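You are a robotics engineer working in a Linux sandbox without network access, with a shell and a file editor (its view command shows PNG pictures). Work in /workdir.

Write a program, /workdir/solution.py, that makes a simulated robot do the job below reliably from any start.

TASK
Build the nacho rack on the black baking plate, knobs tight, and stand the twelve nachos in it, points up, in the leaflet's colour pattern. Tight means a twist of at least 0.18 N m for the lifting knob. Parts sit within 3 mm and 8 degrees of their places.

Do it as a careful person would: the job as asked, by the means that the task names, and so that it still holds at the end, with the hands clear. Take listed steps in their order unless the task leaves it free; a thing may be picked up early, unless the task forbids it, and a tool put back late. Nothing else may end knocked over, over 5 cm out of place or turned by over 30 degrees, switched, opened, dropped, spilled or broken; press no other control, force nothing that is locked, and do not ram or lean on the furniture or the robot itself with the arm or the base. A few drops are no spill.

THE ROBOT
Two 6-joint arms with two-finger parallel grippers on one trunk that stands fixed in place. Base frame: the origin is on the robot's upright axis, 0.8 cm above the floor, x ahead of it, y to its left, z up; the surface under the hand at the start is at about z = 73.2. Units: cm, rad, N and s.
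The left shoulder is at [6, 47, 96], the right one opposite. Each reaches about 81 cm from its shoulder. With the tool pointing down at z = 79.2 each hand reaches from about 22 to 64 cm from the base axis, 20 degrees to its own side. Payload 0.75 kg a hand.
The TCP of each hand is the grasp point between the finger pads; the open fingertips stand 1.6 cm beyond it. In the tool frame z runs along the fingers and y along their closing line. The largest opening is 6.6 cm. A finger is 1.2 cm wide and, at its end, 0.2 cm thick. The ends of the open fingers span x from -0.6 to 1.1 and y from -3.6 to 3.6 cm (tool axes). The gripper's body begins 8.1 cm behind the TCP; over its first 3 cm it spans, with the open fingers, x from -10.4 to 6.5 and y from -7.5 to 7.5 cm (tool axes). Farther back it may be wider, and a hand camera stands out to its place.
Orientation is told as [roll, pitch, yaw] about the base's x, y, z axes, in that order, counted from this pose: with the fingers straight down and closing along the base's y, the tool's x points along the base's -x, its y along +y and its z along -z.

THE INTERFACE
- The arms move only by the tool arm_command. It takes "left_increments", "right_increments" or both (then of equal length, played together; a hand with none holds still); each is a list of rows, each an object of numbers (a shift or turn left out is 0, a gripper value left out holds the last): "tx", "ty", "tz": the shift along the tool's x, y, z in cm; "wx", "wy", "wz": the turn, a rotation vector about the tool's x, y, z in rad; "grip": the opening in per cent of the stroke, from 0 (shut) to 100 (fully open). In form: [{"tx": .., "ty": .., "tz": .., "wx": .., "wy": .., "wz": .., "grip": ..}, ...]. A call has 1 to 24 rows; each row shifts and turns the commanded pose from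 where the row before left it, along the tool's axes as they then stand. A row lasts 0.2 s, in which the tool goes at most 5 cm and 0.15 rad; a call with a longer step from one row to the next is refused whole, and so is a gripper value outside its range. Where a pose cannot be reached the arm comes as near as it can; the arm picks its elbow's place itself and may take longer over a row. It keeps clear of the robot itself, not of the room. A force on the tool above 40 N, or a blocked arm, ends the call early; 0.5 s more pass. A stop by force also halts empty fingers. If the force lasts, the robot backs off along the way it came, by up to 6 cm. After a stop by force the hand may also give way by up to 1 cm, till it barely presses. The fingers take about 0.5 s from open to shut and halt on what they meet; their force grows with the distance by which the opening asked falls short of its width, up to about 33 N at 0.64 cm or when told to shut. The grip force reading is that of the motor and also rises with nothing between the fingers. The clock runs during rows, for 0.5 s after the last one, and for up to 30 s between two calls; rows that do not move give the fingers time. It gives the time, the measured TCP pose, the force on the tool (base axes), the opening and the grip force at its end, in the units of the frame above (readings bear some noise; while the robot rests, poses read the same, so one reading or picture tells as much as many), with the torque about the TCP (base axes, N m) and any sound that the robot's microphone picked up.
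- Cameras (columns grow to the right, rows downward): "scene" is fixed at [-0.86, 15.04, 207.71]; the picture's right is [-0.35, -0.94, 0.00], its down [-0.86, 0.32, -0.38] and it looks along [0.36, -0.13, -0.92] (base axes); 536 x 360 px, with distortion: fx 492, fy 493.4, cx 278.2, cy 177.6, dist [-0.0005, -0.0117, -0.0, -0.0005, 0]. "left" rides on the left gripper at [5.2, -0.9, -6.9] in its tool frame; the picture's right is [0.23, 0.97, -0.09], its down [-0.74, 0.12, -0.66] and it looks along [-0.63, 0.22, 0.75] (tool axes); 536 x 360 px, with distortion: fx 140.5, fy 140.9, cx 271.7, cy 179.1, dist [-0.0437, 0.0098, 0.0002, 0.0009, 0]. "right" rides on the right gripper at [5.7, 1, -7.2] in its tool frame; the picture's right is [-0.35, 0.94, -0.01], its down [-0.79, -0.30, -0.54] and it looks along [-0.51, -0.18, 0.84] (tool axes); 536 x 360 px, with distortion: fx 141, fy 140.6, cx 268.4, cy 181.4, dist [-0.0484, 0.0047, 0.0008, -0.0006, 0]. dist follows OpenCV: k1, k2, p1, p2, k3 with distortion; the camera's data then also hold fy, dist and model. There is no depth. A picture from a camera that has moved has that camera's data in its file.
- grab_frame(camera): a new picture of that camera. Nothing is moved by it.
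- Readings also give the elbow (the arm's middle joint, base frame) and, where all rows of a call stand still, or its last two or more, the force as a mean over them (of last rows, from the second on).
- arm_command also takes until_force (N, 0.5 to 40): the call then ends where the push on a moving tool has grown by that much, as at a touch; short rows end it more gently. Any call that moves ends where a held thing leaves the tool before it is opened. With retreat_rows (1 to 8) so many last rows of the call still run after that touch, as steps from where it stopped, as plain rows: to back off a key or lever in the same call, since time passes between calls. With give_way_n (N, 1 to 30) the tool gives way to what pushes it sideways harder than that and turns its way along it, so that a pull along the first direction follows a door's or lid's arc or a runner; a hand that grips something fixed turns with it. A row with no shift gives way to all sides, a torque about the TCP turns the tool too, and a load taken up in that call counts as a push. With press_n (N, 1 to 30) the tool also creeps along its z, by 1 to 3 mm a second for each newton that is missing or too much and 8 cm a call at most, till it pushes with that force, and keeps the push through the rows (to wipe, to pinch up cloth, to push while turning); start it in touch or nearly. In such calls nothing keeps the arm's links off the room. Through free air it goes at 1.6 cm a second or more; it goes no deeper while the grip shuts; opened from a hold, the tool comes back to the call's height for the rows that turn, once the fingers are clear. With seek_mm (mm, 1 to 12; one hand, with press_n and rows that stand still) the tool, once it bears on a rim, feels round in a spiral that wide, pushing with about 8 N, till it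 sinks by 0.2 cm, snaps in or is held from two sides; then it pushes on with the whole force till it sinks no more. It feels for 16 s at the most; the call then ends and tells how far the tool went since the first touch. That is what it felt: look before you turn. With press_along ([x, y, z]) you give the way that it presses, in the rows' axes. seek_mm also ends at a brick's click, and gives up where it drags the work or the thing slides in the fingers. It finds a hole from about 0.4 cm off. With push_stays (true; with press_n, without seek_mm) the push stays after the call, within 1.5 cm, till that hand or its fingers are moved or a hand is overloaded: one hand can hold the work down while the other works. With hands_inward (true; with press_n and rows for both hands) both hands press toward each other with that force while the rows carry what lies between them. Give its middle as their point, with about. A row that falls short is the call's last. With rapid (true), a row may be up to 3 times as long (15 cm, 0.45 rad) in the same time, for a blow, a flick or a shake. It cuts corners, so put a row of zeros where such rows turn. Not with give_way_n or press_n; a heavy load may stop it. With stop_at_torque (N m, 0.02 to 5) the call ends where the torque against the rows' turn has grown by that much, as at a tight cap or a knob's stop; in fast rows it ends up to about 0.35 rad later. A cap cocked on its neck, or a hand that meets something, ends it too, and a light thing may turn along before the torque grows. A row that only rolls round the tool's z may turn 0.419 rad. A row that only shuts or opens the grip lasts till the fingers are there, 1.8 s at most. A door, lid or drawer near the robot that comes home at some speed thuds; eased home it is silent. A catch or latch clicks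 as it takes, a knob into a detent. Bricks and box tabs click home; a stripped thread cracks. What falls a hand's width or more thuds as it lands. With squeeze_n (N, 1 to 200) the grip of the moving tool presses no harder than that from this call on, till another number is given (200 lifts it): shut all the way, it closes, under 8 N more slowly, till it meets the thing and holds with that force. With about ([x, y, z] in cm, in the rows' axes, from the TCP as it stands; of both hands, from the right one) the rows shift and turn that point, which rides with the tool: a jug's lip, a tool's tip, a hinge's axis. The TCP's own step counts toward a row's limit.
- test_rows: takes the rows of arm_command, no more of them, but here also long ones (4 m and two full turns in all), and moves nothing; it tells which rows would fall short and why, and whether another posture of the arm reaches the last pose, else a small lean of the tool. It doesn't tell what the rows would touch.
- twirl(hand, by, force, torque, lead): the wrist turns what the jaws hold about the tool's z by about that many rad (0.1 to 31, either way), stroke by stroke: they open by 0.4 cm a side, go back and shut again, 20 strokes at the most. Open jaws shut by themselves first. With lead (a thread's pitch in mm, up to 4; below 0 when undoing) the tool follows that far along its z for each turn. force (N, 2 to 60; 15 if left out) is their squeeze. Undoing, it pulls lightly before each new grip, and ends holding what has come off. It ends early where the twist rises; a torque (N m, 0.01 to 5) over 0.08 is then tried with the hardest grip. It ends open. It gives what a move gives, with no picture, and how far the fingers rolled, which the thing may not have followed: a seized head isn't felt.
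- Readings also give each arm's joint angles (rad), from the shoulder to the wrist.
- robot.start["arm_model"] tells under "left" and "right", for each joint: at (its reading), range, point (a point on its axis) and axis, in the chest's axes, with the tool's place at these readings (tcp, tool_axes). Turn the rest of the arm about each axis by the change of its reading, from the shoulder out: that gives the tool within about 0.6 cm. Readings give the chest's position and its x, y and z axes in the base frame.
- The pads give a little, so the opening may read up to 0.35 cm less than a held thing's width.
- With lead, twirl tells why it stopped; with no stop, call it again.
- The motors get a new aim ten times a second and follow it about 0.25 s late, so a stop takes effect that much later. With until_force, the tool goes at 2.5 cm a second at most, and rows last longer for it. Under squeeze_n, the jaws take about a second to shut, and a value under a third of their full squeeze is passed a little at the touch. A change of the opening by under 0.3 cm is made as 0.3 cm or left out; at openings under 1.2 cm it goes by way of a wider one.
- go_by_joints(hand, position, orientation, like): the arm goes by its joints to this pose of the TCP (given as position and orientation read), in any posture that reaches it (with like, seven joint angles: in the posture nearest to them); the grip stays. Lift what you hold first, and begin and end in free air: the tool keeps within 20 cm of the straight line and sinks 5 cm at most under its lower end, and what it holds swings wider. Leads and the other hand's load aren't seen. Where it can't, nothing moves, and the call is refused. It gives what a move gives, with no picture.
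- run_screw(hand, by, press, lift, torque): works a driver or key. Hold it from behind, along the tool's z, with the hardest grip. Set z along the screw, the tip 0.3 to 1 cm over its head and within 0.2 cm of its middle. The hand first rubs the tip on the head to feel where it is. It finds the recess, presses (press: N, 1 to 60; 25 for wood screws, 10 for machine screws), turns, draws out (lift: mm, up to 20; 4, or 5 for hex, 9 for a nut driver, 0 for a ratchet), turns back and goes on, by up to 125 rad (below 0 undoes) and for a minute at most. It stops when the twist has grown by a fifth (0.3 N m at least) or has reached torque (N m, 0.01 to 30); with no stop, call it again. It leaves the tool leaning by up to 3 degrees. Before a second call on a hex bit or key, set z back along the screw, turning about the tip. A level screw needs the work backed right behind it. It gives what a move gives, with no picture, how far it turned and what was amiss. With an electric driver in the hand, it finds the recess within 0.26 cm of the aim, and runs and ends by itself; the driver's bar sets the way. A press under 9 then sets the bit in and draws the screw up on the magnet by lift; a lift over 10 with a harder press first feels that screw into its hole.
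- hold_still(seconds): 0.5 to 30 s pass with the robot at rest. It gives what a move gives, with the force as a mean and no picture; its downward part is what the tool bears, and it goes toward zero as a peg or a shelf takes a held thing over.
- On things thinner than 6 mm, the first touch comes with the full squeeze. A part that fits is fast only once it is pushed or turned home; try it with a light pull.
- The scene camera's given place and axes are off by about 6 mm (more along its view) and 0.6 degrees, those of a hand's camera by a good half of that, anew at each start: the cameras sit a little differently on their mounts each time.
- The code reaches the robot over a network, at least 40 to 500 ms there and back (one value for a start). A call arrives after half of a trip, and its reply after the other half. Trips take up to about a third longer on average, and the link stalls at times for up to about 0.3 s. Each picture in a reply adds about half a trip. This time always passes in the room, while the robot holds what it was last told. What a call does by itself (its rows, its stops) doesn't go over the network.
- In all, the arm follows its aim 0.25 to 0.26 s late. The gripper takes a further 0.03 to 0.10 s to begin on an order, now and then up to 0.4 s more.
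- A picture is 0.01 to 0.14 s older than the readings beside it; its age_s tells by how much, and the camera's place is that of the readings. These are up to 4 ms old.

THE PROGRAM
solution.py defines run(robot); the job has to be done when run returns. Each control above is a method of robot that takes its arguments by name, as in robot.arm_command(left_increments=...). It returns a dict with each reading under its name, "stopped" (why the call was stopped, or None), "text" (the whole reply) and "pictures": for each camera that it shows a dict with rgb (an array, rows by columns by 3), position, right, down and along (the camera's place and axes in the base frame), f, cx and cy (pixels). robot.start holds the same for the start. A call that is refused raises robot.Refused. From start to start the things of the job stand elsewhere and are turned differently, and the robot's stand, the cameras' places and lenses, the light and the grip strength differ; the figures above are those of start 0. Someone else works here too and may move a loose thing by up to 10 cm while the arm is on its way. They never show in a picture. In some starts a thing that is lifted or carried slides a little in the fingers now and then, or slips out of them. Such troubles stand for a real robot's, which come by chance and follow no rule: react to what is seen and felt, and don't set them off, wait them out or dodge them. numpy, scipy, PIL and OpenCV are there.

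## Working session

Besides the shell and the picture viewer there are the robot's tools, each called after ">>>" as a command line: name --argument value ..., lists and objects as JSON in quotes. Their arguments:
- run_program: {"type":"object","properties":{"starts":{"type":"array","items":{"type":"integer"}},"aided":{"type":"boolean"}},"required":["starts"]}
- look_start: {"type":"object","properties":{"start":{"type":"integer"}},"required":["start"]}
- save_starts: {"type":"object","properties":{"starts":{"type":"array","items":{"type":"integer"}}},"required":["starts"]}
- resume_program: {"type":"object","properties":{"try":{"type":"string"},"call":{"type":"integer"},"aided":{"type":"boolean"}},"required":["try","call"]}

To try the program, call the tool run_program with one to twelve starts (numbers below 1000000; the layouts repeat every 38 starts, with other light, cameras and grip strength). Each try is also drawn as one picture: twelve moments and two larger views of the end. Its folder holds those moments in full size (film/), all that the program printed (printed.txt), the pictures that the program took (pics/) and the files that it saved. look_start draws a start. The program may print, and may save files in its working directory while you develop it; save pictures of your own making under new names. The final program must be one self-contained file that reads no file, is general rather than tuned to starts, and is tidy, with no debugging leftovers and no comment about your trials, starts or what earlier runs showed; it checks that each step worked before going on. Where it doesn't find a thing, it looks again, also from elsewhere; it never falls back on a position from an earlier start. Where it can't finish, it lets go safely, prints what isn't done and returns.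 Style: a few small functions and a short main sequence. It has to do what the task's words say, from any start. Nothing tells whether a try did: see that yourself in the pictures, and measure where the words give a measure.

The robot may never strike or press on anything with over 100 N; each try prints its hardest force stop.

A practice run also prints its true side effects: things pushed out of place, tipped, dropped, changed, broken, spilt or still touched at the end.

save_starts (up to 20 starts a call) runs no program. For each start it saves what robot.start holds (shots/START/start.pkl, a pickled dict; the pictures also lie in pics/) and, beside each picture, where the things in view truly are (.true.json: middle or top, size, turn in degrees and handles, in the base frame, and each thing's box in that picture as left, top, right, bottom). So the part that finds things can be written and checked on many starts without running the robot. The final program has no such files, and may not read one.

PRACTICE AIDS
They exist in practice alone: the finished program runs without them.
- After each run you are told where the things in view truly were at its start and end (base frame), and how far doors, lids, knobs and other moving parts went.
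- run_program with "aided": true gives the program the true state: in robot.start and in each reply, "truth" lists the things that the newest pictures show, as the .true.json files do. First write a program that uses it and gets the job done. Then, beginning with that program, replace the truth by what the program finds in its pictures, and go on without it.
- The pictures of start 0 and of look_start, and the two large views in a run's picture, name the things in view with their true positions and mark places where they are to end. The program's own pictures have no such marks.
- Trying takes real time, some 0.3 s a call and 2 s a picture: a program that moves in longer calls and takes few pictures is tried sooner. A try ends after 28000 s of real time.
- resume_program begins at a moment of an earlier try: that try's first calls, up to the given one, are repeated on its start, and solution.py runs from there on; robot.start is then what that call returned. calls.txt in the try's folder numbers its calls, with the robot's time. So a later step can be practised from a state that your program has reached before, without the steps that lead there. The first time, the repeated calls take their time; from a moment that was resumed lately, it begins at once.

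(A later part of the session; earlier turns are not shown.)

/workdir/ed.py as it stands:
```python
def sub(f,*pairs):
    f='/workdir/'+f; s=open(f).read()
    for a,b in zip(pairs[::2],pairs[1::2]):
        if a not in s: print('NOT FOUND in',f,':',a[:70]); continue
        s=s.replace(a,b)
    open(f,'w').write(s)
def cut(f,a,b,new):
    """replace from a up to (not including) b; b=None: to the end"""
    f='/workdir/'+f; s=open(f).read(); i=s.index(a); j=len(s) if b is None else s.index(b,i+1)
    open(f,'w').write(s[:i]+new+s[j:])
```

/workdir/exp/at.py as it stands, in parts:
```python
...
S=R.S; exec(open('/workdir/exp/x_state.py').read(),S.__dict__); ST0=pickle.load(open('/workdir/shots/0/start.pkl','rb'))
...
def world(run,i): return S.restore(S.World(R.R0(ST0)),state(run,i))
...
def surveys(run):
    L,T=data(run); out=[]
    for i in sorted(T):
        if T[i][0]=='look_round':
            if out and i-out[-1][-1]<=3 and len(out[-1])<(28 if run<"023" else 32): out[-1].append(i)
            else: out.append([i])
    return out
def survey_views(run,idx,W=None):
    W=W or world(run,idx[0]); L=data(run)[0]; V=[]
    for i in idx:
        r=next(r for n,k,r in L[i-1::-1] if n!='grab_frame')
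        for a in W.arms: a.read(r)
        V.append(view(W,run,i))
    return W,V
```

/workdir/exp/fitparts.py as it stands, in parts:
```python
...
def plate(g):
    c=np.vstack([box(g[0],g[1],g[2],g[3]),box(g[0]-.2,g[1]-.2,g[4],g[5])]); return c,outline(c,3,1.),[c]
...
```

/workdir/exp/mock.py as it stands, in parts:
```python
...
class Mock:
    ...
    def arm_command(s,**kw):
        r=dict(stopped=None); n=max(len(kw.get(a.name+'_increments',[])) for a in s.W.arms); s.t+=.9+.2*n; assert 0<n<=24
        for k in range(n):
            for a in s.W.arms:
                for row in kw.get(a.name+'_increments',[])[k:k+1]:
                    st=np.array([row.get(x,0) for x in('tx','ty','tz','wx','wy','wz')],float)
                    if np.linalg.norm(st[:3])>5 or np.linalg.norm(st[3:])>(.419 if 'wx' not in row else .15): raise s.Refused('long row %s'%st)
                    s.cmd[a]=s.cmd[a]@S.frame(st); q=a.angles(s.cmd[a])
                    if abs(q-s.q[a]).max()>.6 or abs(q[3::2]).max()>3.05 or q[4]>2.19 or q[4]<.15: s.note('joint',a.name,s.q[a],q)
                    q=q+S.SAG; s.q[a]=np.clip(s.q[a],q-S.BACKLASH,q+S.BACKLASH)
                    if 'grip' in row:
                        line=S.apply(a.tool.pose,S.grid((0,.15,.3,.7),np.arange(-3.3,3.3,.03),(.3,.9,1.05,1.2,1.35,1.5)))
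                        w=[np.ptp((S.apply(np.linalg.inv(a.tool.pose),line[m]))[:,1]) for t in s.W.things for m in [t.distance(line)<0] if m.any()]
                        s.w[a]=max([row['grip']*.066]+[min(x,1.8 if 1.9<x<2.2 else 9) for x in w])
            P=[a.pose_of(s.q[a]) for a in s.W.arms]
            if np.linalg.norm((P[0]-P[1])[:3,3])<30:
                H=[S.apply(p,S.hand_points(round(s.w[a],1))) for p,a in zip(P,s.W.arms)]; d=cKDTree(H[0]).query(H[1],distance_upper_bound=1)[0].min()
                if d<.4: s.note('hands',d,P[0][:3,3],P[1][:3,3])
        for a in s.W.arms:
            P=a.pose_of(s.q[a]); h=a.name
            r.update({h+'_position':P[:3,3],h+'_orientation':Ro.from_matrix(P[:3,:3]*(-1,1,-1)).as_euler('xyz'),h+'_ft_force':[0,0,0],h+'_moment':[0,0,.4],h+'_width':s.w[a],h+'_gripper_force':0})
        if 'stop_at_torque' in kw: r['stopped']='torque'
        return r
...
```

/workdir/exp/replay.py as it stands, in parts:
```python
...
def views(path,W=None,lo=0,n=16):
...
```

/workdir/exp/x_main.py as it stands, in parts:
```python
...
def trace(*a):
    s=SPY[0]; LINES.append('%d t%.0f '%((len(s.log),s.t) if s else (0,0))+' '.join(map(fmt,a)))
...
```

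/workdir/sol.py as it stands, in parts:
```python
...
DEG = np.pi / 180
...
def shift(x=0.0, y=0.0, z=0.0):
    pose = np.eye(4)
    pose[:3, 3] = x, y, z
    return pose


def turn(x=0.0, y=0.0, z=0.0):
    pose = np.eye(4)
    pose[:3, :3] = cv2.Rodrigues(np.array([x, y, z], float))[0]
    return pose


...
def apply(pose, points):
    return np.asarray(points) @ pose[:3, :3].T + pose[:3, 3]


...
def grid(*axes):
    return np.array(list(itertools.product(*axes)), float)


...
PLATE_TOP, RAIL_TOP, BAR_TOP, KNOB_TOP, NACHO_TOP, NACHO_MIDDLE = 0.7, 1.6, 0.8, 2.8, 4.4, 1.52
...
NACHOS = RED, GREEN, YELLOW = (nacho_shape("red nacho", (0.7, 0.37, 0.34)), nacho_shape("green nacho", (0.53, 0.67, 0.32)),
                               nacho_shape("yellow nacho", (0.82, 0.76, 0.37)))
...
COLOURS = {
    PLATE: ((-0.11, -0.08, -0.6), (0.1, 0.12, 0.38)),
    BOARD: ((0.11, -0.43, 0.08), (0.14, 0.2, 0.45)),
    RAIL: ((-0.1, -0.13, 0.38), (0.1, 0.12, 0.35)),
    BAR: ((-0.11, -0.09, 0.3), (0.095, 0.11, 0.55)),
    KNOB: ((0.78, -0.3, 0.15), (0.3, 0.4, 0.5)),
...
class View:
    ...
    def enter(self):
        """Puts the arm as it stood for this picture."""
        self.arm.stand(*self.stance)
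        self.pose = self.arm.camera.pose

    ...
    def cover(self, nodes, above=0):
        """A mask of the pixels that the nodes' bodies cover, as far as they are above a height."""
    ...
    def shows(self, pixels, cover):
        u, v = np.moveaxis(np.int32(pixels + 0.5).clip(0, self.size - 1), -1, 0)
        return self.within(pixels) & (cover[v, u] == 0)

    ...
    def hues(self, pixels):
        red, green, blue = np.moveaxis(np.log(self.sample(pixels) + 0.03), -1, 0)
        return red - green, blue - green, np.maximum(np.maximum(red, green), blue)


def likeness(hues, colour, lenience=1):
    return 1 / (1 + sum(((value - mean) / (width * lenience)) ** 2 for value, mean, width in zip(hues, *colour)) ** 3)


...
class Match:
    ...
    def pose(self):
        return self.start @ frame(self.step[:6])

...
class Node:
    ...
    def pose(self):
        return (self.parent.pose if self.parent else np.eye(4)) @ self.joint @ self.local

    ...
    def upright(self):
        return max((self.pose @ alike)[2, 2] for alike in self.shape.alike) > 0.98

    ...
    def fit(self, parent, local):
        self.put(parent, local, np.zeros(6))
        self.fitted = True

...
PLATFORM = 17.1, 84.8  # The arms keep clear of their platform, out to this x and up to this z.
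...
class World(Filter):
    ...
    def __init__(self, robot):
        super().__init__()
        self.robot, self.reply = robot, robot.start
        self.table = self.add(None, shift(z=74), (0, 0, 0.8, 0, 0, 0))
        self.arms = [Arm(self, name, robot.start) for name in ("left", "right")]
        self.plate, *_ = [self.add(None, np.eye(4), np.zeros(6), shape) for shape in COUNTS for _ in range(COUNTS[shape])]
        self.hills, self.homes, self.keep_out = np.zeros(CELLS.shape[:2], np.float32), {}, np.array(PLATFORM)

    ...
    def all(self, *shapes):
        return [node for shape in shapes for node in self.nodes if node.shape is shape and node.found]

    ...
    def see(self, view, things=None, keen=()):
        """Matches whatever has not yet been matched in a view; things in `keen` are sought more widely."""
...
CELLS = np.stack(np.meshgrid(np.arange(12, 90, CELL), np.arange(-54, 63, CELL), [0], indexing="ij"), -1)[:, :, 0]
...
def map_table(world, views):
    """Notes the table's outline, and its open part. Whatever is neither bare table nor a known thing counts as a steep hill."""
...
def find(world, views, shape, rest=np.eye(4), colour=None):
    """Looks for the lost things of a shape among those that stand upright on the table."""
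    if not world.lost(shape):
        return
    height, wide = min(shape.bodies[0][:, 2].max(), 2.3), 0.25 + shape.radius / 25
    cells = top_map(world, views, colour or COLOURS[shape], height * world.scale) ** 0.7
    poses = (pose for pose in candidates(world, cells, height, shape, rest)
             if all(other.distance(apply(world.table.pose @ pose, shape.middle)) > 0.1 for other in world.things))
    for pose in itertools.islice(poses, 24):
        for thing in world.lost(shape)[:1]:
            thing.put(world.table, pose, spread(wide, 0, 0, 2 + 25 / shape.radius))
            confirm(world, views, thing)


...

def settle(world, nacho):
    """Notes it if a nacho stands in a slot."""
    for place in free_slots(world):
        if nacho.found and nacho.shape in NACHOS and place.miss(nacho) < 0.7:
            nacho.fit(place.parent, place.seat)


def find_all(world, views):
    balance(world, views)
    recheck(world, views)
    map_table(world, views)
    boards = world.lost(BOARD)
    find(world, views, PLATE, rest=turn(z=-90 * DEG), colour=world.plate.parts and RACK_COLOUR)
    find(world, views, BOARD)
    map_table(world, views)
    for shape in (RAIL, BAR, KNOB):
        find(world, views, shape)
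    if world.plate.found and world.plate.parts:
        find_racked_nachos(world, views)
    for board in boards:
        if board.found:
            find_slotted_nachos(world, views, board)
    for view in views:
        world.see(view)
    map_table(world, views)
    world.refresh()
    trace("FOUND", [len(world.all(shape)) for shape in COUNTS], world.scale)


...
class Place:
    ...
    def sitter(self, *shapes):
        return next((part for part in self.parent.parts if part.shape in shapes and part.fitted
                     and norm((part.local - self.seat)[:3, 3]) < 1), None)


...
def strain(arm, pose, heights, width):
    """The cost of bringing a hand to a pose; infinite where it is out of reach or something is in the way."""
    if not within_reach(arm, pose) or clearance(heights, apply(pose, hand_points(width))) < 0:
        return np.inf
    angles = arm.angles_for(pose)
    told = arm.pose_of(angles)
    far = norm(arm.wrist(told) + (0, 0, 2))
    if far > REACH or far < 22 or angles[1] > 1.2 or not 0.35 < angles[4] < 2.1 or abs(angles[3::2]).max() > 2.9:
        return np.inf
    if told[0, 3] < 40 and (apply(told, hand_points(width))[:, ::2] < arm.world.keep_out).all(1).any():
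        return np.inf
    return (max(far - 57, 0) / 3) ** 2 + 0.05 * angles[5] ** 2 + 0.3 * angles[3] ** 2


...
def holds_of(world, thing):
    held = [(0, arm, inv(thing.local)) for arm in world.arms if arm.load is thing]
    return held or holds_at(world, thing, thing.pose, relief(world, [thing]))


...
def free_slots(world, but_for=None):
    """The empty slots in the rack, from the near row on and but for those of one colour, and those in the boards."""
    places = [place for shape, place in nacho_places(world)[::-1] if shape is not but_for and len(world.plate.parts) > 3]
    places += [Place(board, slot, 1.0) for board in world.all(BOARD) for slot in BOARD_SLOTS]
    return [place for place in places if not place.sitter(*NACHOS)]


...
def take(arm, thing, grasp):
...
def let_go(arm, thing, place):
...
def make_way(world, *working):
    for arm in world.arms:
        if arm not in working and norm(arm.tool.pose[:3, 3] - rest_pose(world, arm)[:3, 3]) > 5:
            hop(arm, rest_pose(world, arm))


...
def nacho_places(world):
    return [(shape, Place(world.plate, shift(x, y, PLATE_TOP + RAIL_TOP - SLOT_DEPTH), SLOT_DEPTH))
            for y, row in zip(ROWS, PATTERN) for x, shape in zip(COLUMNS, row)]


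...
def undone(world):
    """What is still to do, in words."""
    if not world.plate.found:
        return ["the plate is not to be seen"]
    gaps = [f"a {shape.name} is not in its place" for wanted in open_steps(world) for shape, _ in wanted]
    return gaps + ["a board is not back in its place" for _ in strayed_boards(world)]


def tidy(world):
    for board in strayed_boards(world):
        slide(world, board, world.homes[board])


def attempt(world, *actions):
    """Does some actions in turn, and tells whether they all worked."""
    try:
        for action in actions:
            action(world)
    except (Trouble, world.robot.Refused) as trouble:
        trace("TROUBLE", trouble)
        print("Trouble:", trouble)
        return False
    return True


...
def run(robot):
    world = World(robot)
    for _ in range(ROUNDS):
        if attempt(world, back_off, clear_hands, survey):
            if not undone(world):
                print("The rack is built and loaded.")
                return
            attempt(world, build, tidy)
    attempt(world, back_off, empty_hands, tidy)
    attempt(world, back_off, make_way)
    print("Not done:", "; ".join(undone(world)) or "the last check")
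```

```bash
cd /workdir && python - <<'E'
from ed import *
cut('src/h_survey.py','def settle(world, nacho):','def find_all(','''def settle(world, nacho):
    """Notes it if a nacho stands with both of its lower corners in a slot."""
    for place in free_slots(world) if nacho.found and nacho.shape in NACHOS else []:
        corners = apply(shift(z=0.4) @ inv(place.pose) @ nacho.pose, nacho.shape.corners * nacho.size)
        if (abs(corners) < (3.4, 0.7, 1.0)).all(1).mean() > 0.6:
            nacho.fit(place.parent, place.seat)


def lean_of(nacho, views):
    """The lean in its slot at which a nacho's top best fills its outline in the views."""
    inner = [(x * (NACHO_TOP - z), 0, z) for x, z in grid((-0.4, 0, 0.4), np.linspace(2.2, 3.9, 6))]
    halo = [(x * (NACHO_TOP + 1 - z), 0, z) for x, z in grid((-0.575, 0.575), np.linspace(3, 4.8, 4))]
    leans, fill = np.arange(-14, 15) * DEG, 0
    points = np.array([apply(nacho.pose @ turn(x=lean), np.multiply(inner + halo, nacho.size)) for lean in leans])
    for view in views:
        view.enter()
        pixels, sight = view.pixels(points), apply(inv(nacho.pose), view.pose[:3, 3])
        inside, outside = np.split(likeness(view.hues(pixels), COLOURS[nacho.shape], 1.25), [len(inner)], 1)
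        weight = view.shows(pixels, view.cover(view.arm.fingers)).all() * norm(sight[::2]) ** 2 / norm(sight) ** 6
        fill += weight * (inside.mean(1) - 0.8 * outside.mean(1))
    return leans[np.argmax(fill - 1e-12 * abs(leans))]


''')
sub('src/h_survey.py','''        world.see(view)
    map_table(world, views)
''','''        world.see(view)
    world.leaning = [place for shape, place in nacho_places(world)
                     if world.plate.found and place.sitter(shape) and abs(lean_of(place.sitter(shape), views)) > 5.5 * DEG]
    map_table(world, views)
''','world.scale)\n\n\ndef survey','world.scale, len(world.leaning))\n\n\ndef survey')
sub('src/f_scene.py','''self.hills, self.homes, self.keep_out = np.zeros(CELLS.shape[:2], np.float32), {}, np.array(PLATFORM)''','''self.hills, self.keep_out = np.zeros(CELLS.shape[:2], np.float32), np.array(PLATFORM)
        self.homes, self.leaning = {}, []''')
sub('src/m_task.py','''    return gaps + ["a board''','''    gaps += ["a nacho leans in its slot" for _ in world.leaning]
    return gaps + ["a board''','''def tidy(world):''','''def straighten(world):
    """Pinches the nachos that lean in their slots, which sets them upright."""
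    for place in world.leaning:
        nacho = place.sitter(*NACHOS)
        for _, arm, grasp in holds_of(world, nacho)[:1]:
            trace("STRAIGHTEN", nacho.shape.name, nacho.middle)
            make_way(world, arm)
            take(arm, nacho, grasp)
            let_go(arm, nacho, place)


def tidy(world):''','attempt(world, build, tidy)','attempt(world, build, straighten, tidy)')
E
OUT=sol.py ./build.sh; cat > exp/t_lean.py <<'E'
import sys; sys.path[:0]=['/workdir/exp','/workdir']
from at import *
S.trace=lambda *a:None
for a in sys.argv[1:]:
  run,*ks=a.split(':')
  for k in map(int,ks or [-1]):
    idx=surveys(run)[k][:20]; W,V=survey_views(run,idx); S.find_all(W,V)
    print(run[4:],idx[-1],[round(S.lean_of(p.sitter(s),V)/S.DEG) if p.sitter(s) else '-' for s,p in S.nacho_places(W)],flush=True)
E
python exp/t_lean.py 024_start21:-3:-2:-1 024_start7:1:2 024_start{0,5,11,52} & python exp/dry.py 7 0 5 11 21; wait; grep "CARRY\|TROUBLE" runs/024_start5/trace.txt | tail -5 | cut -c1-150; exp/tt.sh 024_start5 900 965 "see plate\|close [1-9]\|close 0.[3-9]" | cut -c1-120 | tail -42
```

```text
start21 1049 [1, -1, 0, 0, 1, 0, 2, -1, -1, -2, '-', -1]
7 10s 25 raR0>t raL0>t PLATE(-10,-6,-0) raL0 raL0 raR10 raL20 baR0 baL0 knL0 knR0 rR-29/-10>t BOARD(-4,-2,-0) yR10 gL20 yL0 gR0 rL10 gL0 rR0 yR0 yL0 gL0 rR10 BOARD(4,2,-0)
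start21 1165 [1, 0, 1, 0, 0, 1, 2, -9, -10, -1, 0, -2]
start21 1247 [1, -1, 1, -1, 7, 0, 2, -1, -1, -2, 0, -3]
0 9s 22 raR0>t PLATE(-8,-2,-0) raR0 raL0 raR10 raL20 baL0 baR0 knL0 knR0 gR20 yR10 rL-10 gR0 yL0 rR10 gL0 rR10 yL20 yL0 gR10 rL10
start7 878 [2, 3, 1, -1, -1, 0, 1, 0, 9, 0, 1, '-']
start7 1002 [1, 2, 1, 0, -1, -1, 1, -1, 2, 1, 1, '-']
5 13s 24 raL0>t PLATE(-8,0,0) raR0 raL0 raR0/10>t raL0 raL0/-10>t raL10 baL0 baR10 knL0 knR0 yR0 gL-10 rL0 gR0 yL0 rL0 yR0 gL0 rL0 rR0 gR0 yR20
start0 1001 [0, 0, 2, 2, 2, 2, 0, -1, 0, 1, 0, 1]
start5 1138 [0, -3, -2, 0, 0, -1, 1, 0, 0, 0, -1, 0]
11 13s 24 raR0>t PLATE(-2,0,0) raL0 raL0 raL0 raL0/-10>t raL10 baR0 baL-20 knL0 knR0 gL80 yR20 rR10 rL10 yL0 gL10 rR30 gL0 yR10 rR20 yL0 gL0 rR10
start11 972 [0, 1, -1, 1, 1, -1, 1, 0, 2, -1, -1, -1]
start52 992 [3, 2, 3, 1, -2, -1, 3, -1, 0, -1, 0, 1]
21 14s 23 raR0 raL0/-10>t raL0 raR0/19>t raR0 RAIL(6,10,-0) raR30 baR0 baL-10 knR0 knL0 rL0 yR0 gR0 yL0 rR0 gL20 gL0 yR0 rR0 gL0 yL0 rR0
915 t1156 CARRY red nacho [39.05 -28.07 74.79] to [33.04 -2.75 75.64] right 0.24 [0.00 -0.00 3.23] [-0.00 0.00 -1.00]
965 t1221 TROUBLE the red nacho does not go into its place
1016 t1295 CARRY red nacho [33.60 -36.31 92.66] to [32.75 -2.83 75.64] right 0.01 [0.16 0.02 3.23] [-0.15 -0.01 -0.99]
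1034 t1316 CARRY green nacho [42.64 -26.72 74.79] to [34.13 2.55 75.64] right 0.24 [0.00 -0.00 3.23] [-0.00 0.00 -1.00]
1062 t1349 CARRY yellow nacho [40.31 -20.43 74.79] to [35.51 7.99 75.63] right 0.82 [0.09 -0.00 3.42] [-0.34 0.00 -0.94]
907 t1149 lower 0.94 [-0.04 0.07 0.00 1.55 -0.79 0.07] [2.20 -2.40 1.30]
908 t1150 lower 0.80 [-0.03 0.11 0.00 1.54 -0.80 0.18] [-1.20 1.40 2.50]
909 t1151 lower 0.46 [-0.01 0.04 0.00 1.42 -0.91 0.28] [-0.50 0.80 1.90]
910 t1152 lower 0.16 [0.09 0.06 0.00 1.59 -0.98 -0.13] [-3.00 4.10 1.90]
911 t1152 lower -0.00 [-0.02 -0.03 -0.00 1.42 -0.81 -0.13] [-1.30 0.80 2.70]
915 t1156   see red nacho None
915 t1156 left 0.00 [0.00 0.00 -0.00 0.00 0.00 -0.00]
915 t1156 CARRY red nacho [39.05 -28.07 74.79] to [33.04 -2.75 75.64] right 0.24 [0.00 -0.00 3.23] [-0.00 0.00 -1.00]
919 t1164   see red nacho None
919 t1164   see board (50 0.56 1.00 1.69)
922 t1166   see red nacho None
922 t1166   see board (44 0.49 1.00 1.74)
925 t1168 close 0.21 0.04 [0.03 0.03 -0.00 -1.17 -0.38 -0.05] [0.90 0.60 2.40]
926 t1169 close 0.14 0.10 [0.01 0.10 -0.00 -1.00 -0.27 -0.05] [0.40 -0.40 1.30]
927 t1170 close 0.07 0.05 [0.03 0.04 -0.00 -1.00 -0.27 -0.05] [0.50 0.10 1.70]
928 t1170 grip 0.11 [0.01 0.00 0.08 0.00 -0.03 -0.00]
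931 t1176   see red nacho (26 0.34 0.96 1.24)
934 t1177   see red nacho (26 0.34 0.85 0.34)
936 t1179 close 0.26 0.12 [-0.09 -0.08 0.01 1.18 4.68 -0.04] [0.40 0.90 2.20]
937 t1180 close 0.04 0.06 [-0.05 -0.04 0.00 1.23 4.39 -0.05] [-0.70 -1.00 2.70]
937 t1180 lower 1.09 [-0.05 -0.04 0.00 1.23 4.39 -0.05] [-0.70 -1.00 2.70]
938 t1181 lower 0.82 [0.01 -0.02 -0.00 1.21 4.10 -0.00] [0.70 0.10 2.10]
939 t1181 lower 0.75 [-0.03 -0.04 0.00 1.38 3.86 0.09] [-0.30 -0.60 12.20]
940 t1184 !! stopped in row 3 (right hand): it sank and bears again, or is held from two sides
940 t1184 seek stopped in row 3 (right hand): it sank and bears again, or is held from two sides
941 t1184   see red nacho (10 0.13 0.66 0.39)
941 t1184 lower 0.44 [-0.34 0.07 0.04 2.26 6.16 -0.01] [1.90 2.90 4.80]
942 t1185 lower 0.43 [-0.26 0.07 0.03 2.17 5.77 -0.01] [-0.90 -2.40 9.70]
944 t1187   see red nacho (24 0.31 0.96 0.45)
947 t1189   see red nacho (24 0.31 0.74 0.33)
950 t1191 close 0.26 0.27 [0.27 0.04 -0.02 0.31 3.36 0.35] [0.00 0.30 1.60]
953 t1194   see red nacho (23 0.30 1.00 0.30)
956 t1196   see red nacho (23 0.30 0.72 0.27)
957 t1197 close 0.20 0.18 [-0.17 0.04 0.00 0.14 0.43 -0.08] [-1.20 -1.90 2.30]
958 t1198 close -0.01 0.11 [-0.11 0.01 0.00 0.08 0.38 0.05] [-0.10 -2.00 1.60]
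959 t1199 close 0.00 0.06 [-0.05 -0.02 0.00 0.07 0.15 0.16] [-3.50 -6.80 7.00]
959 t1199 lower 1.05 [-0.05 -0.02 0.00 0.07 0.15 0.16] [-3.50 -6.80 7.00]
960 t1216 seek None [1.80 -1.60 11.00]
961 t1216   see red nacho (17 0.22 0.58 0.24)
961 t1216 lower 0.87 [-0.36 0.22 -0.02 -1.41 -2.28 0.06] [1.80 -1.60 11.00]
963 t1218   see red nacho (23 0.30 0.95 0.27)
965 t1221 TROUBLE the red nacho does not go into its place
```

```bash
cd /workdir && python - <<'E'
from ed import *
sub('src/f_scene.py','self.homes, self.leaning = {}, []','self.homes, self.leaning, self.mishaps = {}, [], []')
sub('src/m_task.py','''        print("Trouble:", trouble)
''','''        print("Trouble:", trouble)
        world.mishaps += [arm.tool.pose for arm in world.arms if arm.tool.pose[2, 3] < world.level + 8]
''')
sub('src/i_plan.py','''    return (max(far - 57, 0) / 3) ** 2 + 0.05''','''    mishaps = sum(norm((pose - failed) * (5, 5, 5, 0.6)) < 1 for failed in arm.world.mishaps)
    return mishaps + (max(far - 57, 0) / 3) ** 2 + 0.05''')
E
OUT=sol.py ./build.sh; python exp/mock.py 7 21 & python exp/mock.py 32 10; wait; ./build.sh exp/x_main.py
```

```text
Trouble: a knob does not get tight
7 False sim 560 cpu 8
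Trouble: a knob does not get tight
32 False sim 567 cpu 10
Trouble: a knob does not get tight
10 False sim 623 cpu 10
Trouble: a knob does not get tight
21 False sim 556 cpu 13
```

```bash
cd /workdir && sed -i "s/        for k in range(n):/        for k in range(2 if 'stop_at_torque' in kw else n):/" exp/mock.py && (python exp/mock.py 7 21 & python exp/mock.py 32 10; wait)
```

```text
7 True sim 911 cpu 19
32 True sim 859 cpu 21
10 True sim 950 cpu 19
21 True sim 841 cpu 24
```

>>> run_program --starts '[7,32,48,17,23,24,9,35]' --aided true

```text
start 7: the program ran to its end; ended at 1486 s after 1085 calls; force stops 0; side effects: none; picture: runs/032_start7/film.png
truly, at the start (base frame, cm): baking plate middle [52.1, 5.5, 76.8], turned -77.0 degrees; slotted rail middle [25.8, 18.3, 75.5], turned -89.0 degrees; slotted rail middle [43.3, -11.6, 75.5], turned -73.0 degrees; slotted rail middle [34.3, 21.4, 75.5], turned -63.0 degrees; slotted rail middle [32.7, -13.9, 75.5], turned -86.0 degrees; clamp bar middle [62.2, 41.3, 75.2], turned 22.0 degrees; clamp bar middle [39.9, -26.7, 75.2], turned -64.0 degrees; spinach nacho middle [42.2, 30.8, 77.3], turned 117.0 degrees; spinach nacho middle [48.9, 34.2, 77.3], turned -63.0 degrees; spinach nacho middle [57.3, -17.9, 77.3], turned 137.0 degrees; spinach nacho middle [52.0, 28.2, 77.3], turned -63.0 degrees; beetroot nacho middle [48.6, 26.5, 77.3], turned 116.0 degrees; beetroot nacho middle [62.1, -22.7, 77.3], turned -45.0 degrees; beetroot nacho middle [64.7, -20.0, 77.3], turned 135.0 degrees; corn nacho middle [45.3, 24.8, 77.3], turned -64.0 degrees; corn nacho middle [59.5, -25.3, 77.3], turned 135.0 degrees
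truly, at the end (base frame, cm): baking plate middle [42.0, -0.3, 76.8], turned -77.0 degrees; slotted rail middle [47.2, 0.8, 76.2], turned -77.0 degrees; slotted rail middle [36.8, -1.5, 76.2], turned -77.0 degrees; slotted rail middle [43.6, 0.1, 76.2], turned -77.0 degrees; slotted rail middle [40.3, -0.6, 76.2], turned -77.0 degrees; clamp bar middle [39.9, 8.7, 77.3], turned 103.0 degrees; clamp bar middle [44.0, -9.3, 77.3], turned -77.0 degrees; spinach nacho middle [39.1, 4.6, 78.1], turned 103.0 degrees; spinach nacho middle [36.8, -1.4, 78.1], turned -77.0 degrees; spinach nacho middle [44.9, -5.3, 78.1], turned -77.0 degrees; spinach nacho middle [47.2, 1.0, 78.1], turned -78.0 degrees; beetroot nacho middle [43.6, 0.3, 78.1], turned 102.0 degrees; beetroot nacho middle [46.0, 6.3, 78.1], turned 103.0 degrees; beetroot nacho middle [40.2, -0.7, 78.1], turned 103.0 degrees; beetroot nacho middle [38.0, -6.9, 78.1], turned 103.0 degrees; corn nacho middle [42.5, 5.4, 78.1], turned -77.0 degrees
Trouble: the rail is not where it was
The rack is built and loaded.
calls 1085 t 1486 cpu 50

start 32: the program ran to its end; ended at 1604 s after 1015 calls; force stops 0; side effects: none; picture: runs/032_start32/film.png
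truly, at the start (base frame, cm): baking plate middle [45.3, -8.1, 76.0], turned -114.0 degrees; slotted rail middle [25.9, 11.5, 74.6], turned -106.0 degrees; slotted rail middle [20.4, -20.3, 74.6], turned -104.0 degrees; slotted rail middle [60.2, -2.7, 74.6], turned -99.0 degrees; slotted rail middle [28.7, -16.1, 74.6], turned -88.0 degrees; clamp bar middle [37.9, 36.2, 74.2], turned 150.0 degrees; clamp bar middle [24.8, -37.9, 74.2], turned 152.0 degrees; spinach nacho middle [43.5, 19.7, 76.6], turned 79.0 degrees; spinach nacho middle [50.2, 10.9, 76.6], turned 79.0 degrees; spinach nacho middle [51.6, 18.1, 76.6], turned 79.0 degrees; spinach nacho middle [34.5, -39.6, 76.6], turned 85.0 degrees; beetroot nacho middle [43.3, -32.9, 76.6], turned 85.0 degrees; beetroot nacho middle [42.7, -40.3, 76.6], turned 85.0 degrees; beetroot nacho middle [35.1, -32.3, 76.6], turned 85.0 degrees; beetroot nacho middle [39.2, -32.6, 76.6], turned 85.0 degrees; corn nacho middle [42.1, 12.5, 76.6], turned -101.0 degrees
truly, at the end (base frame, cm): baking plate middle [36.2, -4.2, 76.0], turned -102.0 degrees; slotted rail middle [34.3, -3.8, 75.3], turned -102.0 degrees; slotted rail middle [38.1, -4.7, 75.3], turned -102.0 degrees; slotted rail middle [42.0, -5.4, 75.3], turned -102.0 degrees; slotted rail middle [30.4, -3.0, 75.3], turned -102.0 degrees; clamp bar middle [38.2, 5.7, 76.5], turned 77.0 degrees; clamp bar middle [34.1, -14.2, 76.5], turned 78.0 degrees; spinach nacho middle [35.6, 2.1, 77.4], turned 77.0 degrees; spinach nacho middle [36.8, -10.4, 77.4], turned 78.0 degrees; spinach nacho middle [30.5, -3.0, 77.4], turned 78.0 degrees; spinach nacho middle [42.1, -5.3, 77.4], turned 79.0 degrees; beetroot nacho middle [43.2, 0.5, 77.4], turned 78.0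 degrees; beetroot nacho middle [29.2, -8.8, 77.4], turned 78.0 degrees; beetroot nacho middle [38.2, -4.6, 77.4], turned 78.0 degrees; beetroot nacho middle [34.3, -3.7, 77.4], turned 78.0 degrees; corn nacho middle [39.4, 1.2, 77.4], turned -103.0 degrees
Trouble: no knob can be brought to its place
The rack is built and loaded.
calls 1015 t 1604 cpu 50

start 48: the program ran to its end; ended at 2603 s after 1946 calls; force stops 1, the hardest at 277 N; side effects: none; picture: runs/032_start48/film.png
truly, at the start (base frame, cm): baking plate middle [52.4, 2.7, 76.7], turned -89.0 degrees; slotted rail middle [36.4, 12.9, 75.4], turned -86.0 degrees; slotted rail middle [36.3, -17.2, 75.4], turned -97.0 degrees; slotted rail middle [63.5, 1.9, 75.4], turned -89.0 degrees; slotted rail middle [42.7, -9.0, 75.4], turned -83.0 degrees; clamp bar middle [41.5, 33.8, 75.0], turned 76.0 degrees; clamp bar middle [40.8, -33.4, 75.0], turned -78.0 degrees; spinach nacho middle [60.3, 26.0, 77.2], turned 94.0 degrees; spinach nacho middle [56.6, 25.7, 77.2], turned 94.0 degrees; spinach nacho middle [59.1, -26.6, 77.2], turned -105.0 degrees; spinach nacho middle [62.6, -27.6, 77.2], turned -105.0 degrees; beetroot nacho middle [53.2, -25.5, 76.7], turned -114.0 degrees; beetroot nacho middle [64.5, -21.3, 77.2], turned -105.0 degrees; beetroot nacho middle [57.4, -19.1, 77.2], turned -105.0 degrees; beetroot nacho middle [61.0, -20.2, 77.2], turned 73.0 degrees; corn nacho middle [56.1, 32.4, 77.2], turned -87.0 degrees
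truly, at the end (base frame, cm): baking plate middle [40.6, 0.9, 76.7], turned -97.0 degrees; slotted rail middle [42.3, 0.6, 76.1], turned -97.0 degrees; slotted rail middle [35.3, 1.5, 76.1], turned -97.0 degrees; slotted rail middle [45.8, 0.2, 76.1], turned -97.0 degrees; slotted rail middle [38.9, 1.2, 76.1], turned -97.0 degrees; clamp bar middle [41.6, 9.9, 77.2], turned 83.0 degrees; clamp bar middle [39.4, -8.2, 77.2], turned -97.0 degrees; spinach nacho middle [39.5, 6.4, 77.9], turned 84.0 degrees; spinach nacho middle [41.6, -4.8, 77.9], turned -98.0 degrees; spinach nacho middle [45.8, 0.2, 77.9], turned -96.0 degrees; beetroot nacho middle [46.6, 5.7, 77.9], turned -97.0 degrees; beetroot nacho middle [42.3, 0.6, 77.9], turned -97.0 degrees; beetroot nacho middle [38.8, 1.1, 77.9], turned 83.0 degrees; corn nacho middle [38.2, -4.3, 77.9], turned -97.0 degrees; corn nacho middle [45.2, -5.4, 77.9], turned 82.0 degrees; corn nacho middle [43.0, 6.0, 77.9], turned -97.0 degrees
Trouble: the yellow nacho is not in the left hand
Trouble: the green nacho is not in the left hand
Trouble: no yellow nacho can be brought to its place
Trouble: no yellow nacho can be brought to its place
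Trouble: no yellow nacho can be brought to its place
Trouble: no yellow nacho can be brought to its place
Trouble: no yellow nacho can be brought to its place
Trouble: no yellow nacho can be brought to its place
EXC Cap()
calls 1946 t 2603 cpu 219

start 17: the program ran to its end; ended at 1372 s after 1201 calls; force stops 0; side effects: none; picture: runs/032_start17/film.png
truly, at the start (base frame, cm): baking plate middle [43.6, -11.0, 75.6], turned -105.0 degrees; slotted rail middle [20.8, 2.5, 74.3], turned -96.0 degrees; slotted rail middle [21.2, -23.1, 74.3], turned -98.0 degrees; slotted rail middle [27.8, 6.7, 74.3], turned -97.0 degrees; slotted rail middle [24.9, -21.3, 74.3], turned -99.0 degrees; clamp bar middle [30.9, -9.2, 73.9], turned 170.0 degrees; clamp bar middle [25.3, -40.6, 73.9], turned -62.0 degrees; spinach nacho middle [47.4, -30.7, 76.2], turned 80.0 degrees; spinach nacho middle [55.6, 18.2, 76.2], turned -117.0 degrees; spinach nacho middle [62.6, 14.6, 76.2], turned 63.0 degrees; spinach nacho middle [43.6, -30.1, 76.2], turned 80.0 degrees; beetroot nacho middle [59.1, 16.4, 76.2], turned 62.0 degrees; beetroot nacho middle [52.4, 11.9, 76.2], turned -117.0 degrees; beetroot nacho middle [59.4, 8.4, 76.2], turned -116.0 degrees; beetroot nacho middle [40.0, -37.3, 75.7], turned 86.0 degrees; corn nacho middle [51.3, -31.3, 76.2], turned 82.0 degrees
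truly, at the end (base frame, cm): baking plate middle [37.9, -1.6, 75.6], turned -100.0 degrees; slotted rail middle [39.8, -2.0, 75.0], turned -100.0 degrees; slotted rail middle [36.1, -1.3, 75.0], turned -100.0 degrees; slotted rail middle [32.4, -0.7, 75.0], turned -100.0 degrees; slotted rail middle [43.4, -2.6, 75.0], turned -100.0 degrees; clamp bar middle [39.6, 7.8, 76.1], turned -100.0 degrees; clamp bar middle [36.3, -11.1, 76.1], turned -100.0 degrees; spinach nacho middle [38.7, -7.8, 77.0], turned 80.0 degrees; spinach nacho middle [37.1, 4.5, 77.0], turned 80.0 degrees; spinach nacho middle [32.4, -0.9, 77.0], turned 80.0 degrees; spinach nacho middle [43.5, -2.7, 77.0], turned 80.0 degrees; beetroot nacho middle [36.1, -1.4, 77.0], turned -100.0 degrees; beetroot nacho middle [39.8, -2.1, 77.0], turned -100.0 degrees; beetroot nacho middle [31.4, -6.4, 77.0], turned -99.0 degrees; beetroot nacho middle [44.5, 3.1, 77.0], turned 80.0 degrees; corn nacho middle [42.5, -8.2, 77.0], turned 79.0 degrees
Trouble: the plate is not where it was
The rack is built and loaded.
calls 1201 t 1372 cpu 52

start 23: the program ran to its end; ended at 1319 s after 1167 calls; force stops 0; side effects: none; picture: runs/032_start23/film.png
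truly, at the start (base frame, cm): baking plate middle [45.9, 1.1, 76.2], turned -84.0 degrees; slotted rail middle [23.1, 11.4, 74.8], turned -75.0 degrees; slotted rail middle [24.8, -13.0, 74.8], turned -80.0 degrees; slotted rail middle [31.7, 9.2, 74.8], turned -84.0 degrees; slotted rail middle [33.0, -16.3, 74.8], turned -93.0 degrees; clamp bar middle [28.1, 28.1, 74.4], turned -97.0 degrees; clamp bar middle [30.0, -37.9, 74.4], turned 141.0 degrees; spinach nacho middle [49.5, -28.2, 76.8], turned -77.0 degrees; spinach nacho middle [46.2, 19.6, 76.8], turned 92.0 degrees; spinach nacho middle [43.6, -21.8, 76.8], turned 102.0 degrees; spinach nacho middle [42.0, 19.5, 76.8], turned -87.0 degrees; beetroot nacho middle [46.0, 27.2, 76.8], turned 92.0 degrees; beetroot nacho middle [50.4, 19.7, 76.8], turned 92.0 degrees; beetroot nacho middle [45.4, -29.2, 76.8], turned -76.0 degrees; beetroot nacho middle [51.8, -19.8, 76.8], turned -76.0 degrees; corn nacho middle [47.7, -20.8, 76.8], turned -77.0 degrees
truly, at the end (base frame, cm): baking plate middle [43.9, 1.3, 76.2], turned -88.0 degrees; slotted rail middle [49.9, 1.5, 75.5], turned -88.0 degrees; slotted rail middle [45.9, 1.4, 75.5], turned -88.0 degrees; slotted rail middle [37.9, 1.0, 75.5], turned -88.0 degrees; slotted rail middle [41.8, 1.3, 75.5], turned -88.0 degrees; clamp bar middle [43.5, 11.7, 76.8], turned -88.0 degrees; clamp bar middle [44.2, -9.1, 76.8], turned 92.0 degrees; spinach nacho middle [37.9, 0.9, 77.7], turned -88.0 degrees; spinach nacho middle [49.9, 1.4, 77.7], turned 92.0 degrees; spinach nacho middle [46.0, -4.9, 77.7], turned 91.0 degrees; spinach nacho middle [41.7, 7.6, 77.7], turned -88.0 degrees; beetroot nacho middle [45.8, 1.4, 77.7], turned 92.0 degrees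; beetroot nacho middle [49.7, 7.7, 77.7], turned 92.0 degrees; beetroot nacho middle [38.1, -5.0, 77.7], turned -88.0 degrees; beetroot nacho middle [41.8, 1.3, 77.7], turned -88.0 degrees; corn nacho middle [50.2, -4.5, 77.7], turned -88.0 degrees
The rack is built and loaded.
calls 1167 t 1319 cpu 43

start 24: the program ran to its end; ended at 1348 s after 1091 calls; force stops 0; side effects: none; picture: runs/032_start24/film.png
truly, at the start (base frame, cm): baking plate middle [46.0, 2.1, 75.4], turned -115.0 degrees; slotted rail middle [24.1, 24.0, 74.0], turned -91.0 degrees; slotted rail middle [20.7, -0.7, 74.0], turned -88.0 degrees; slotted rail middle [31.8, 17.6, 74.0], turned 89.0 degrees; slotted rail middle [30.5, -9.1, 74.0], turned -99.0 degrees; clamp bar middle [33.3, 39.7, 73.6], turned -99.0 degrees; clamp bar middle [28.7, -30.8, 73.6], turned -134.0 degrees; spinach nacho middle [50.5, 31.7, 76.0], turned 57.0 degrees; spinach nacho middle [53.3, 21.3, 76.0], turned -124.0 degrees; spinach nacho middle [57.2, 27.3, 76.0], turned 57.0 degrees; spinach nacho middle [46.6, -26.2, 76.0], turned -99.0 degrees; beetroot nacho middle [49.9, 23.5, 76.0], turned 57.0 degrees; beetroot nacho middle [53.8, 29.5, 76.0], turned 57.0 degrees; beetroot nacho middle [46.5, 25.7, 76.0], turned 57.0 degrees; beetroot nacho middle [51.7, -19.7, 76.0], turned 81.0 degrees; corn nacho middle [47.7, -19.0, 76.0], turned 81.0 degrees
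truly, at the end (base frame, cm): baking plate middle [37.1, 1.1, 75.4], turned -105.0 degrees; slotted rail middle [38.9, 0.6, 74.7], turned -105.0 degrees; slotted rail middle [42.7, -0.3, 74.7], turned -105.0 degrees; slotted rail middle [35.3, 1.7, 74.7], turned 75.0 degrees; slotted rail middle [31.7, 2.6, 74.7], turned -105.0 degrees; clamp bar middle [39.8, 10.7, 75.9], turned -105.0 degrees; clamp bar middle [34.6, -8.5, 75.9], turned -105.0 degrees; spinach nacho middle [36.8, 7.4, 76.8], turned -105.0 degrees; spinach nacho middle [37.4, -5.2, 76.8], turned -105.0 degrees; spinach nacho middle [31.6, 2.4, 76.8], turned -105.0 degrees; spinach nacho middle [42.6, -0.3, 76.8], turned -105.0 degrees; beetroot nacho middle [30.1, -3.0, 76.8], turned -105.0 degrees; beetroot nacho middle [44.2, 5.4, 76.8], turned 75.0 degrees; beetroot nacho middle [35.3, 1.8, 76.8], turned -105.0 degrees; beetroot nacho middle [38.9, 0.5, 76.8], turned 75.0 degrees; corn nacho middle [40.4, 6.2, 76.8], turned 75.0 degrees
The rack is built and loaded.
calls 1091 t 1348 cpu 46

start 9: the program ran to its end; ended at 1485 s after 1029 calls; force stops 0; side effects: none; picture: runs/032_start9/film.png
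truly, at the start (base frame, cm): baking plate middle [48.8, 13.5, 75.2], turned -72.0 degrees; slotted rail middle [27.8, 16.4, 73.8], turned -79.0 degrees; slotted rail middle [36.1, 3.3, 73.8], turned 93.0 degrees; slotted rail middle [31.0, 23.0, 73.8], turned -83.0 degrees; slotted rail middle [30.8, -11.9, 73.8], turned 92.0 degrees; clamp bar middle [33.8, 42.0, 73.4], turned 72.0 degrees; clamp bar middle [37.5, -18.6, 73.4], turned -164.0 degrees; spinach nacho middle [54.4, -14.2, 75.8], turned -75.0 degrees; spinach nacho middle [56.5, 36.0, 75.8], turned 113.0 degrees; spinach nacho middle [46.1, 39.7, 75.8], turned -69.0 degrees; spinach nacho middle [48.9, 32.9, 75.8], turned 113.0 degrees; beetroot nacho middle [52.7, 34.5, 75.8], turned 113.0 degrees; beetroot nacho middle [48.8, -8.0, 75.8], turned 105.0 degrees; beetroot nacho middle [50.4, -15.2, 75.8], turned -77.0 degrees; beetroot nacho middle [53.6, 42.8, 75.8], turned 111.0 degrees; corn nacho middle [49.9, 41.2, 75.8], turned 111.0 degrees
truly, at the end (base frame, cm): baking plate middle [42.9, 9.7, 75.2], turned -84.0 degrees; slotted rail middle [37.1, 9.2, 74.5], turned -84.0 degrees; slotted rail middle [48.6, 10.4, 74.5], turned 96.0 degrees; slotted rail middle [41.0, 9.5, 74.5], turned -84.0 degrees; slotted rail middle [44.8, 9.9, 74.5], turned 96.0 degrees; clamp bar middle [41.8, 19.7, 75.8], turned 96.0 degrees; clamp bar middle [44.0, -0.2, 75.8], turned 96.0 degrees; spinach nacho middle [54.4, -14.2, 75.8], turned -75.0 degrees; spinach nacho middle [56.5, 36.0, 75.8], turned 113.0 degrees; spinach nacho middle [46.1, 39.7, 75.8], turned -69.0 degrees; spinach nacho middle [48.9, 32.9, 75.8], turned 113.0 degrees; beetroot nacho middle [52.7, 34.5, 75.8], turned 113.0 degrees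; beetroot nacho middle [48.8, -8.0, 75.8], turned 105.0 degrees; beetroot nacho middle [50.4, -15.2, 75.8], turned -77.0 degrees; beetroot nacho middle [53.6, 42.8, 75.8], turned 111.0 degrees; corn nacho middle [49.9, 41.2, 75.8], turned 111.0 degrees
Trouble: no knob can be brought to its place
Trouble: no knob can be brought to its place
Trouble: no knob can be brought to its place
Trouble: no knob can be brought to its place
Trouble: no knob can be brought to its place
Trouble: no knob can be brought to its place
Trouble: no knob can be brought to its place
Trouble: no knob can be brought to its place
Trouble: no knob can be brought to its place
Trouble: no knob can be brought to its place
Trouble: no knob can be brought to its place
Trouble: no knob can be brought to its place
Trouble: no knob can be brought to its place
Trouble: no knob can be brought to its place
Trouble: no knob can be brought to its place
Not done: a knob is not in its place; a red nacho is not in its place; a green nacho is not in its place; a yellow nacho is not in its place; a yellow nacho is not in its place; a red nacho is not in its place; a green nacho is not in its place; a green nacho is not in its place; a red nacho is not in its place; a yellow nacho is not in its place; a yellow nacho is not in its place; a green nacho is not in its place; a red nacho is not in its place
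calls 1029 t 1485 cpu 218

start 35: the program ran to its end; ended at 1626 s after 1092 calls; force stops 0; side effects: none; picture: runs/032_start35/film.png
truly, at the start (base frame, cm): baking plate middle [58.4, 5.5, 77.1], turned -76.0 degrees; slotted rail middle [33.1, 14.6, 75.8], turned -54.0 degrees; slotted rail middle [36.7, -13.0, 75.8], turned -78.0 degrees; slotted rail middle [47.0, 4.3, 75.8], turned 108.0 degrees; slotted rail middle [44.2, -16.7, 75.8], turned -73.0 degrees; clamp bar middle [30.5, 47.0, 75.4], turned -68.0 degrees; clamp bar middle [72.6, -30.5, 75.4], turned 114.0 degrees; spinach nacho middle [43.6, 31.8, 77.7], turned 97.0 degrees; spinach nacho middle [47.5, 32.3, 77.7], turned 97.0 degrees; spinach nacho middle [52.3, 25.6, 77.7], turned 97.0 degrees; spinach nacho middle [48.4, 25.2, 77.7], turned 96.0 degrees; beetroot nacho middle [60.8, -22.6, 77.7], turned -83.0 degrees; beetroot nacho middle [68.7, -21.4, 77.7], turned -83.0 degrees; beetroot nacho middle [51.5, 32.8, 77.7], turned 98.0 degrees; beetroot nacho middle [67.6, -14.4, 77.7], turned 99.0 degrees; corn nacho middle [63.7, -15.0, 77.7], turned 99.0 degrees
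truly, at the end (base frame, cm): baking plate middle [38.8, 0.3, 77.1], turned -79.0 degrees; slotted rail middle [33.2, -0.8, 76.5], turned -79.0 degrees; slotted rail middle [44.4, 1.4, 76.5], turned -79.0 degrees; slotted rail middle [37.0, -0.1, 76.5], turned 100.0 degrees; slotted rail middle [40.6, 0.6, 76.5], turned -79.0 degrees; clamp bar middle [37.0, 9.9, 77.7], turned -79.0 degrees; clamp bar middle [40.7, -9.3, 77.7], turned 101.0 degrees; spinach nacho middle [35.9, 5.6, 78.5], turned 101.0 degrees; spinach nacho middle [33.2, -0.8, 78.5], turned 101.0 degrees; spinach nacho middle [41.6, -5.1, 78.5], turned 100.0 degrees; spinach nacho middle [44.5, 1.3, 78.5], turned 101.0 degrees; beetroot nacho middle [40.6, 0.6, 78.5], turned -79.0 degrees; beetroot nacho middle [37.0, -0.2, 78.5], turned -79.0 degrees; beetroot nacho middle [43.4, 7.0, 78.5], turned 100.0 degrees; corn nacho middle [45.5, -4.4, 78.5], turned 100.0 degrees; corn nacho middle [39.5, 6.5, 78.5], turned -79.0 degrees
Trouble: the green nacho does not go into its place
The rack is built and loaded.
calls 1092 t 1626 cpu 43
```

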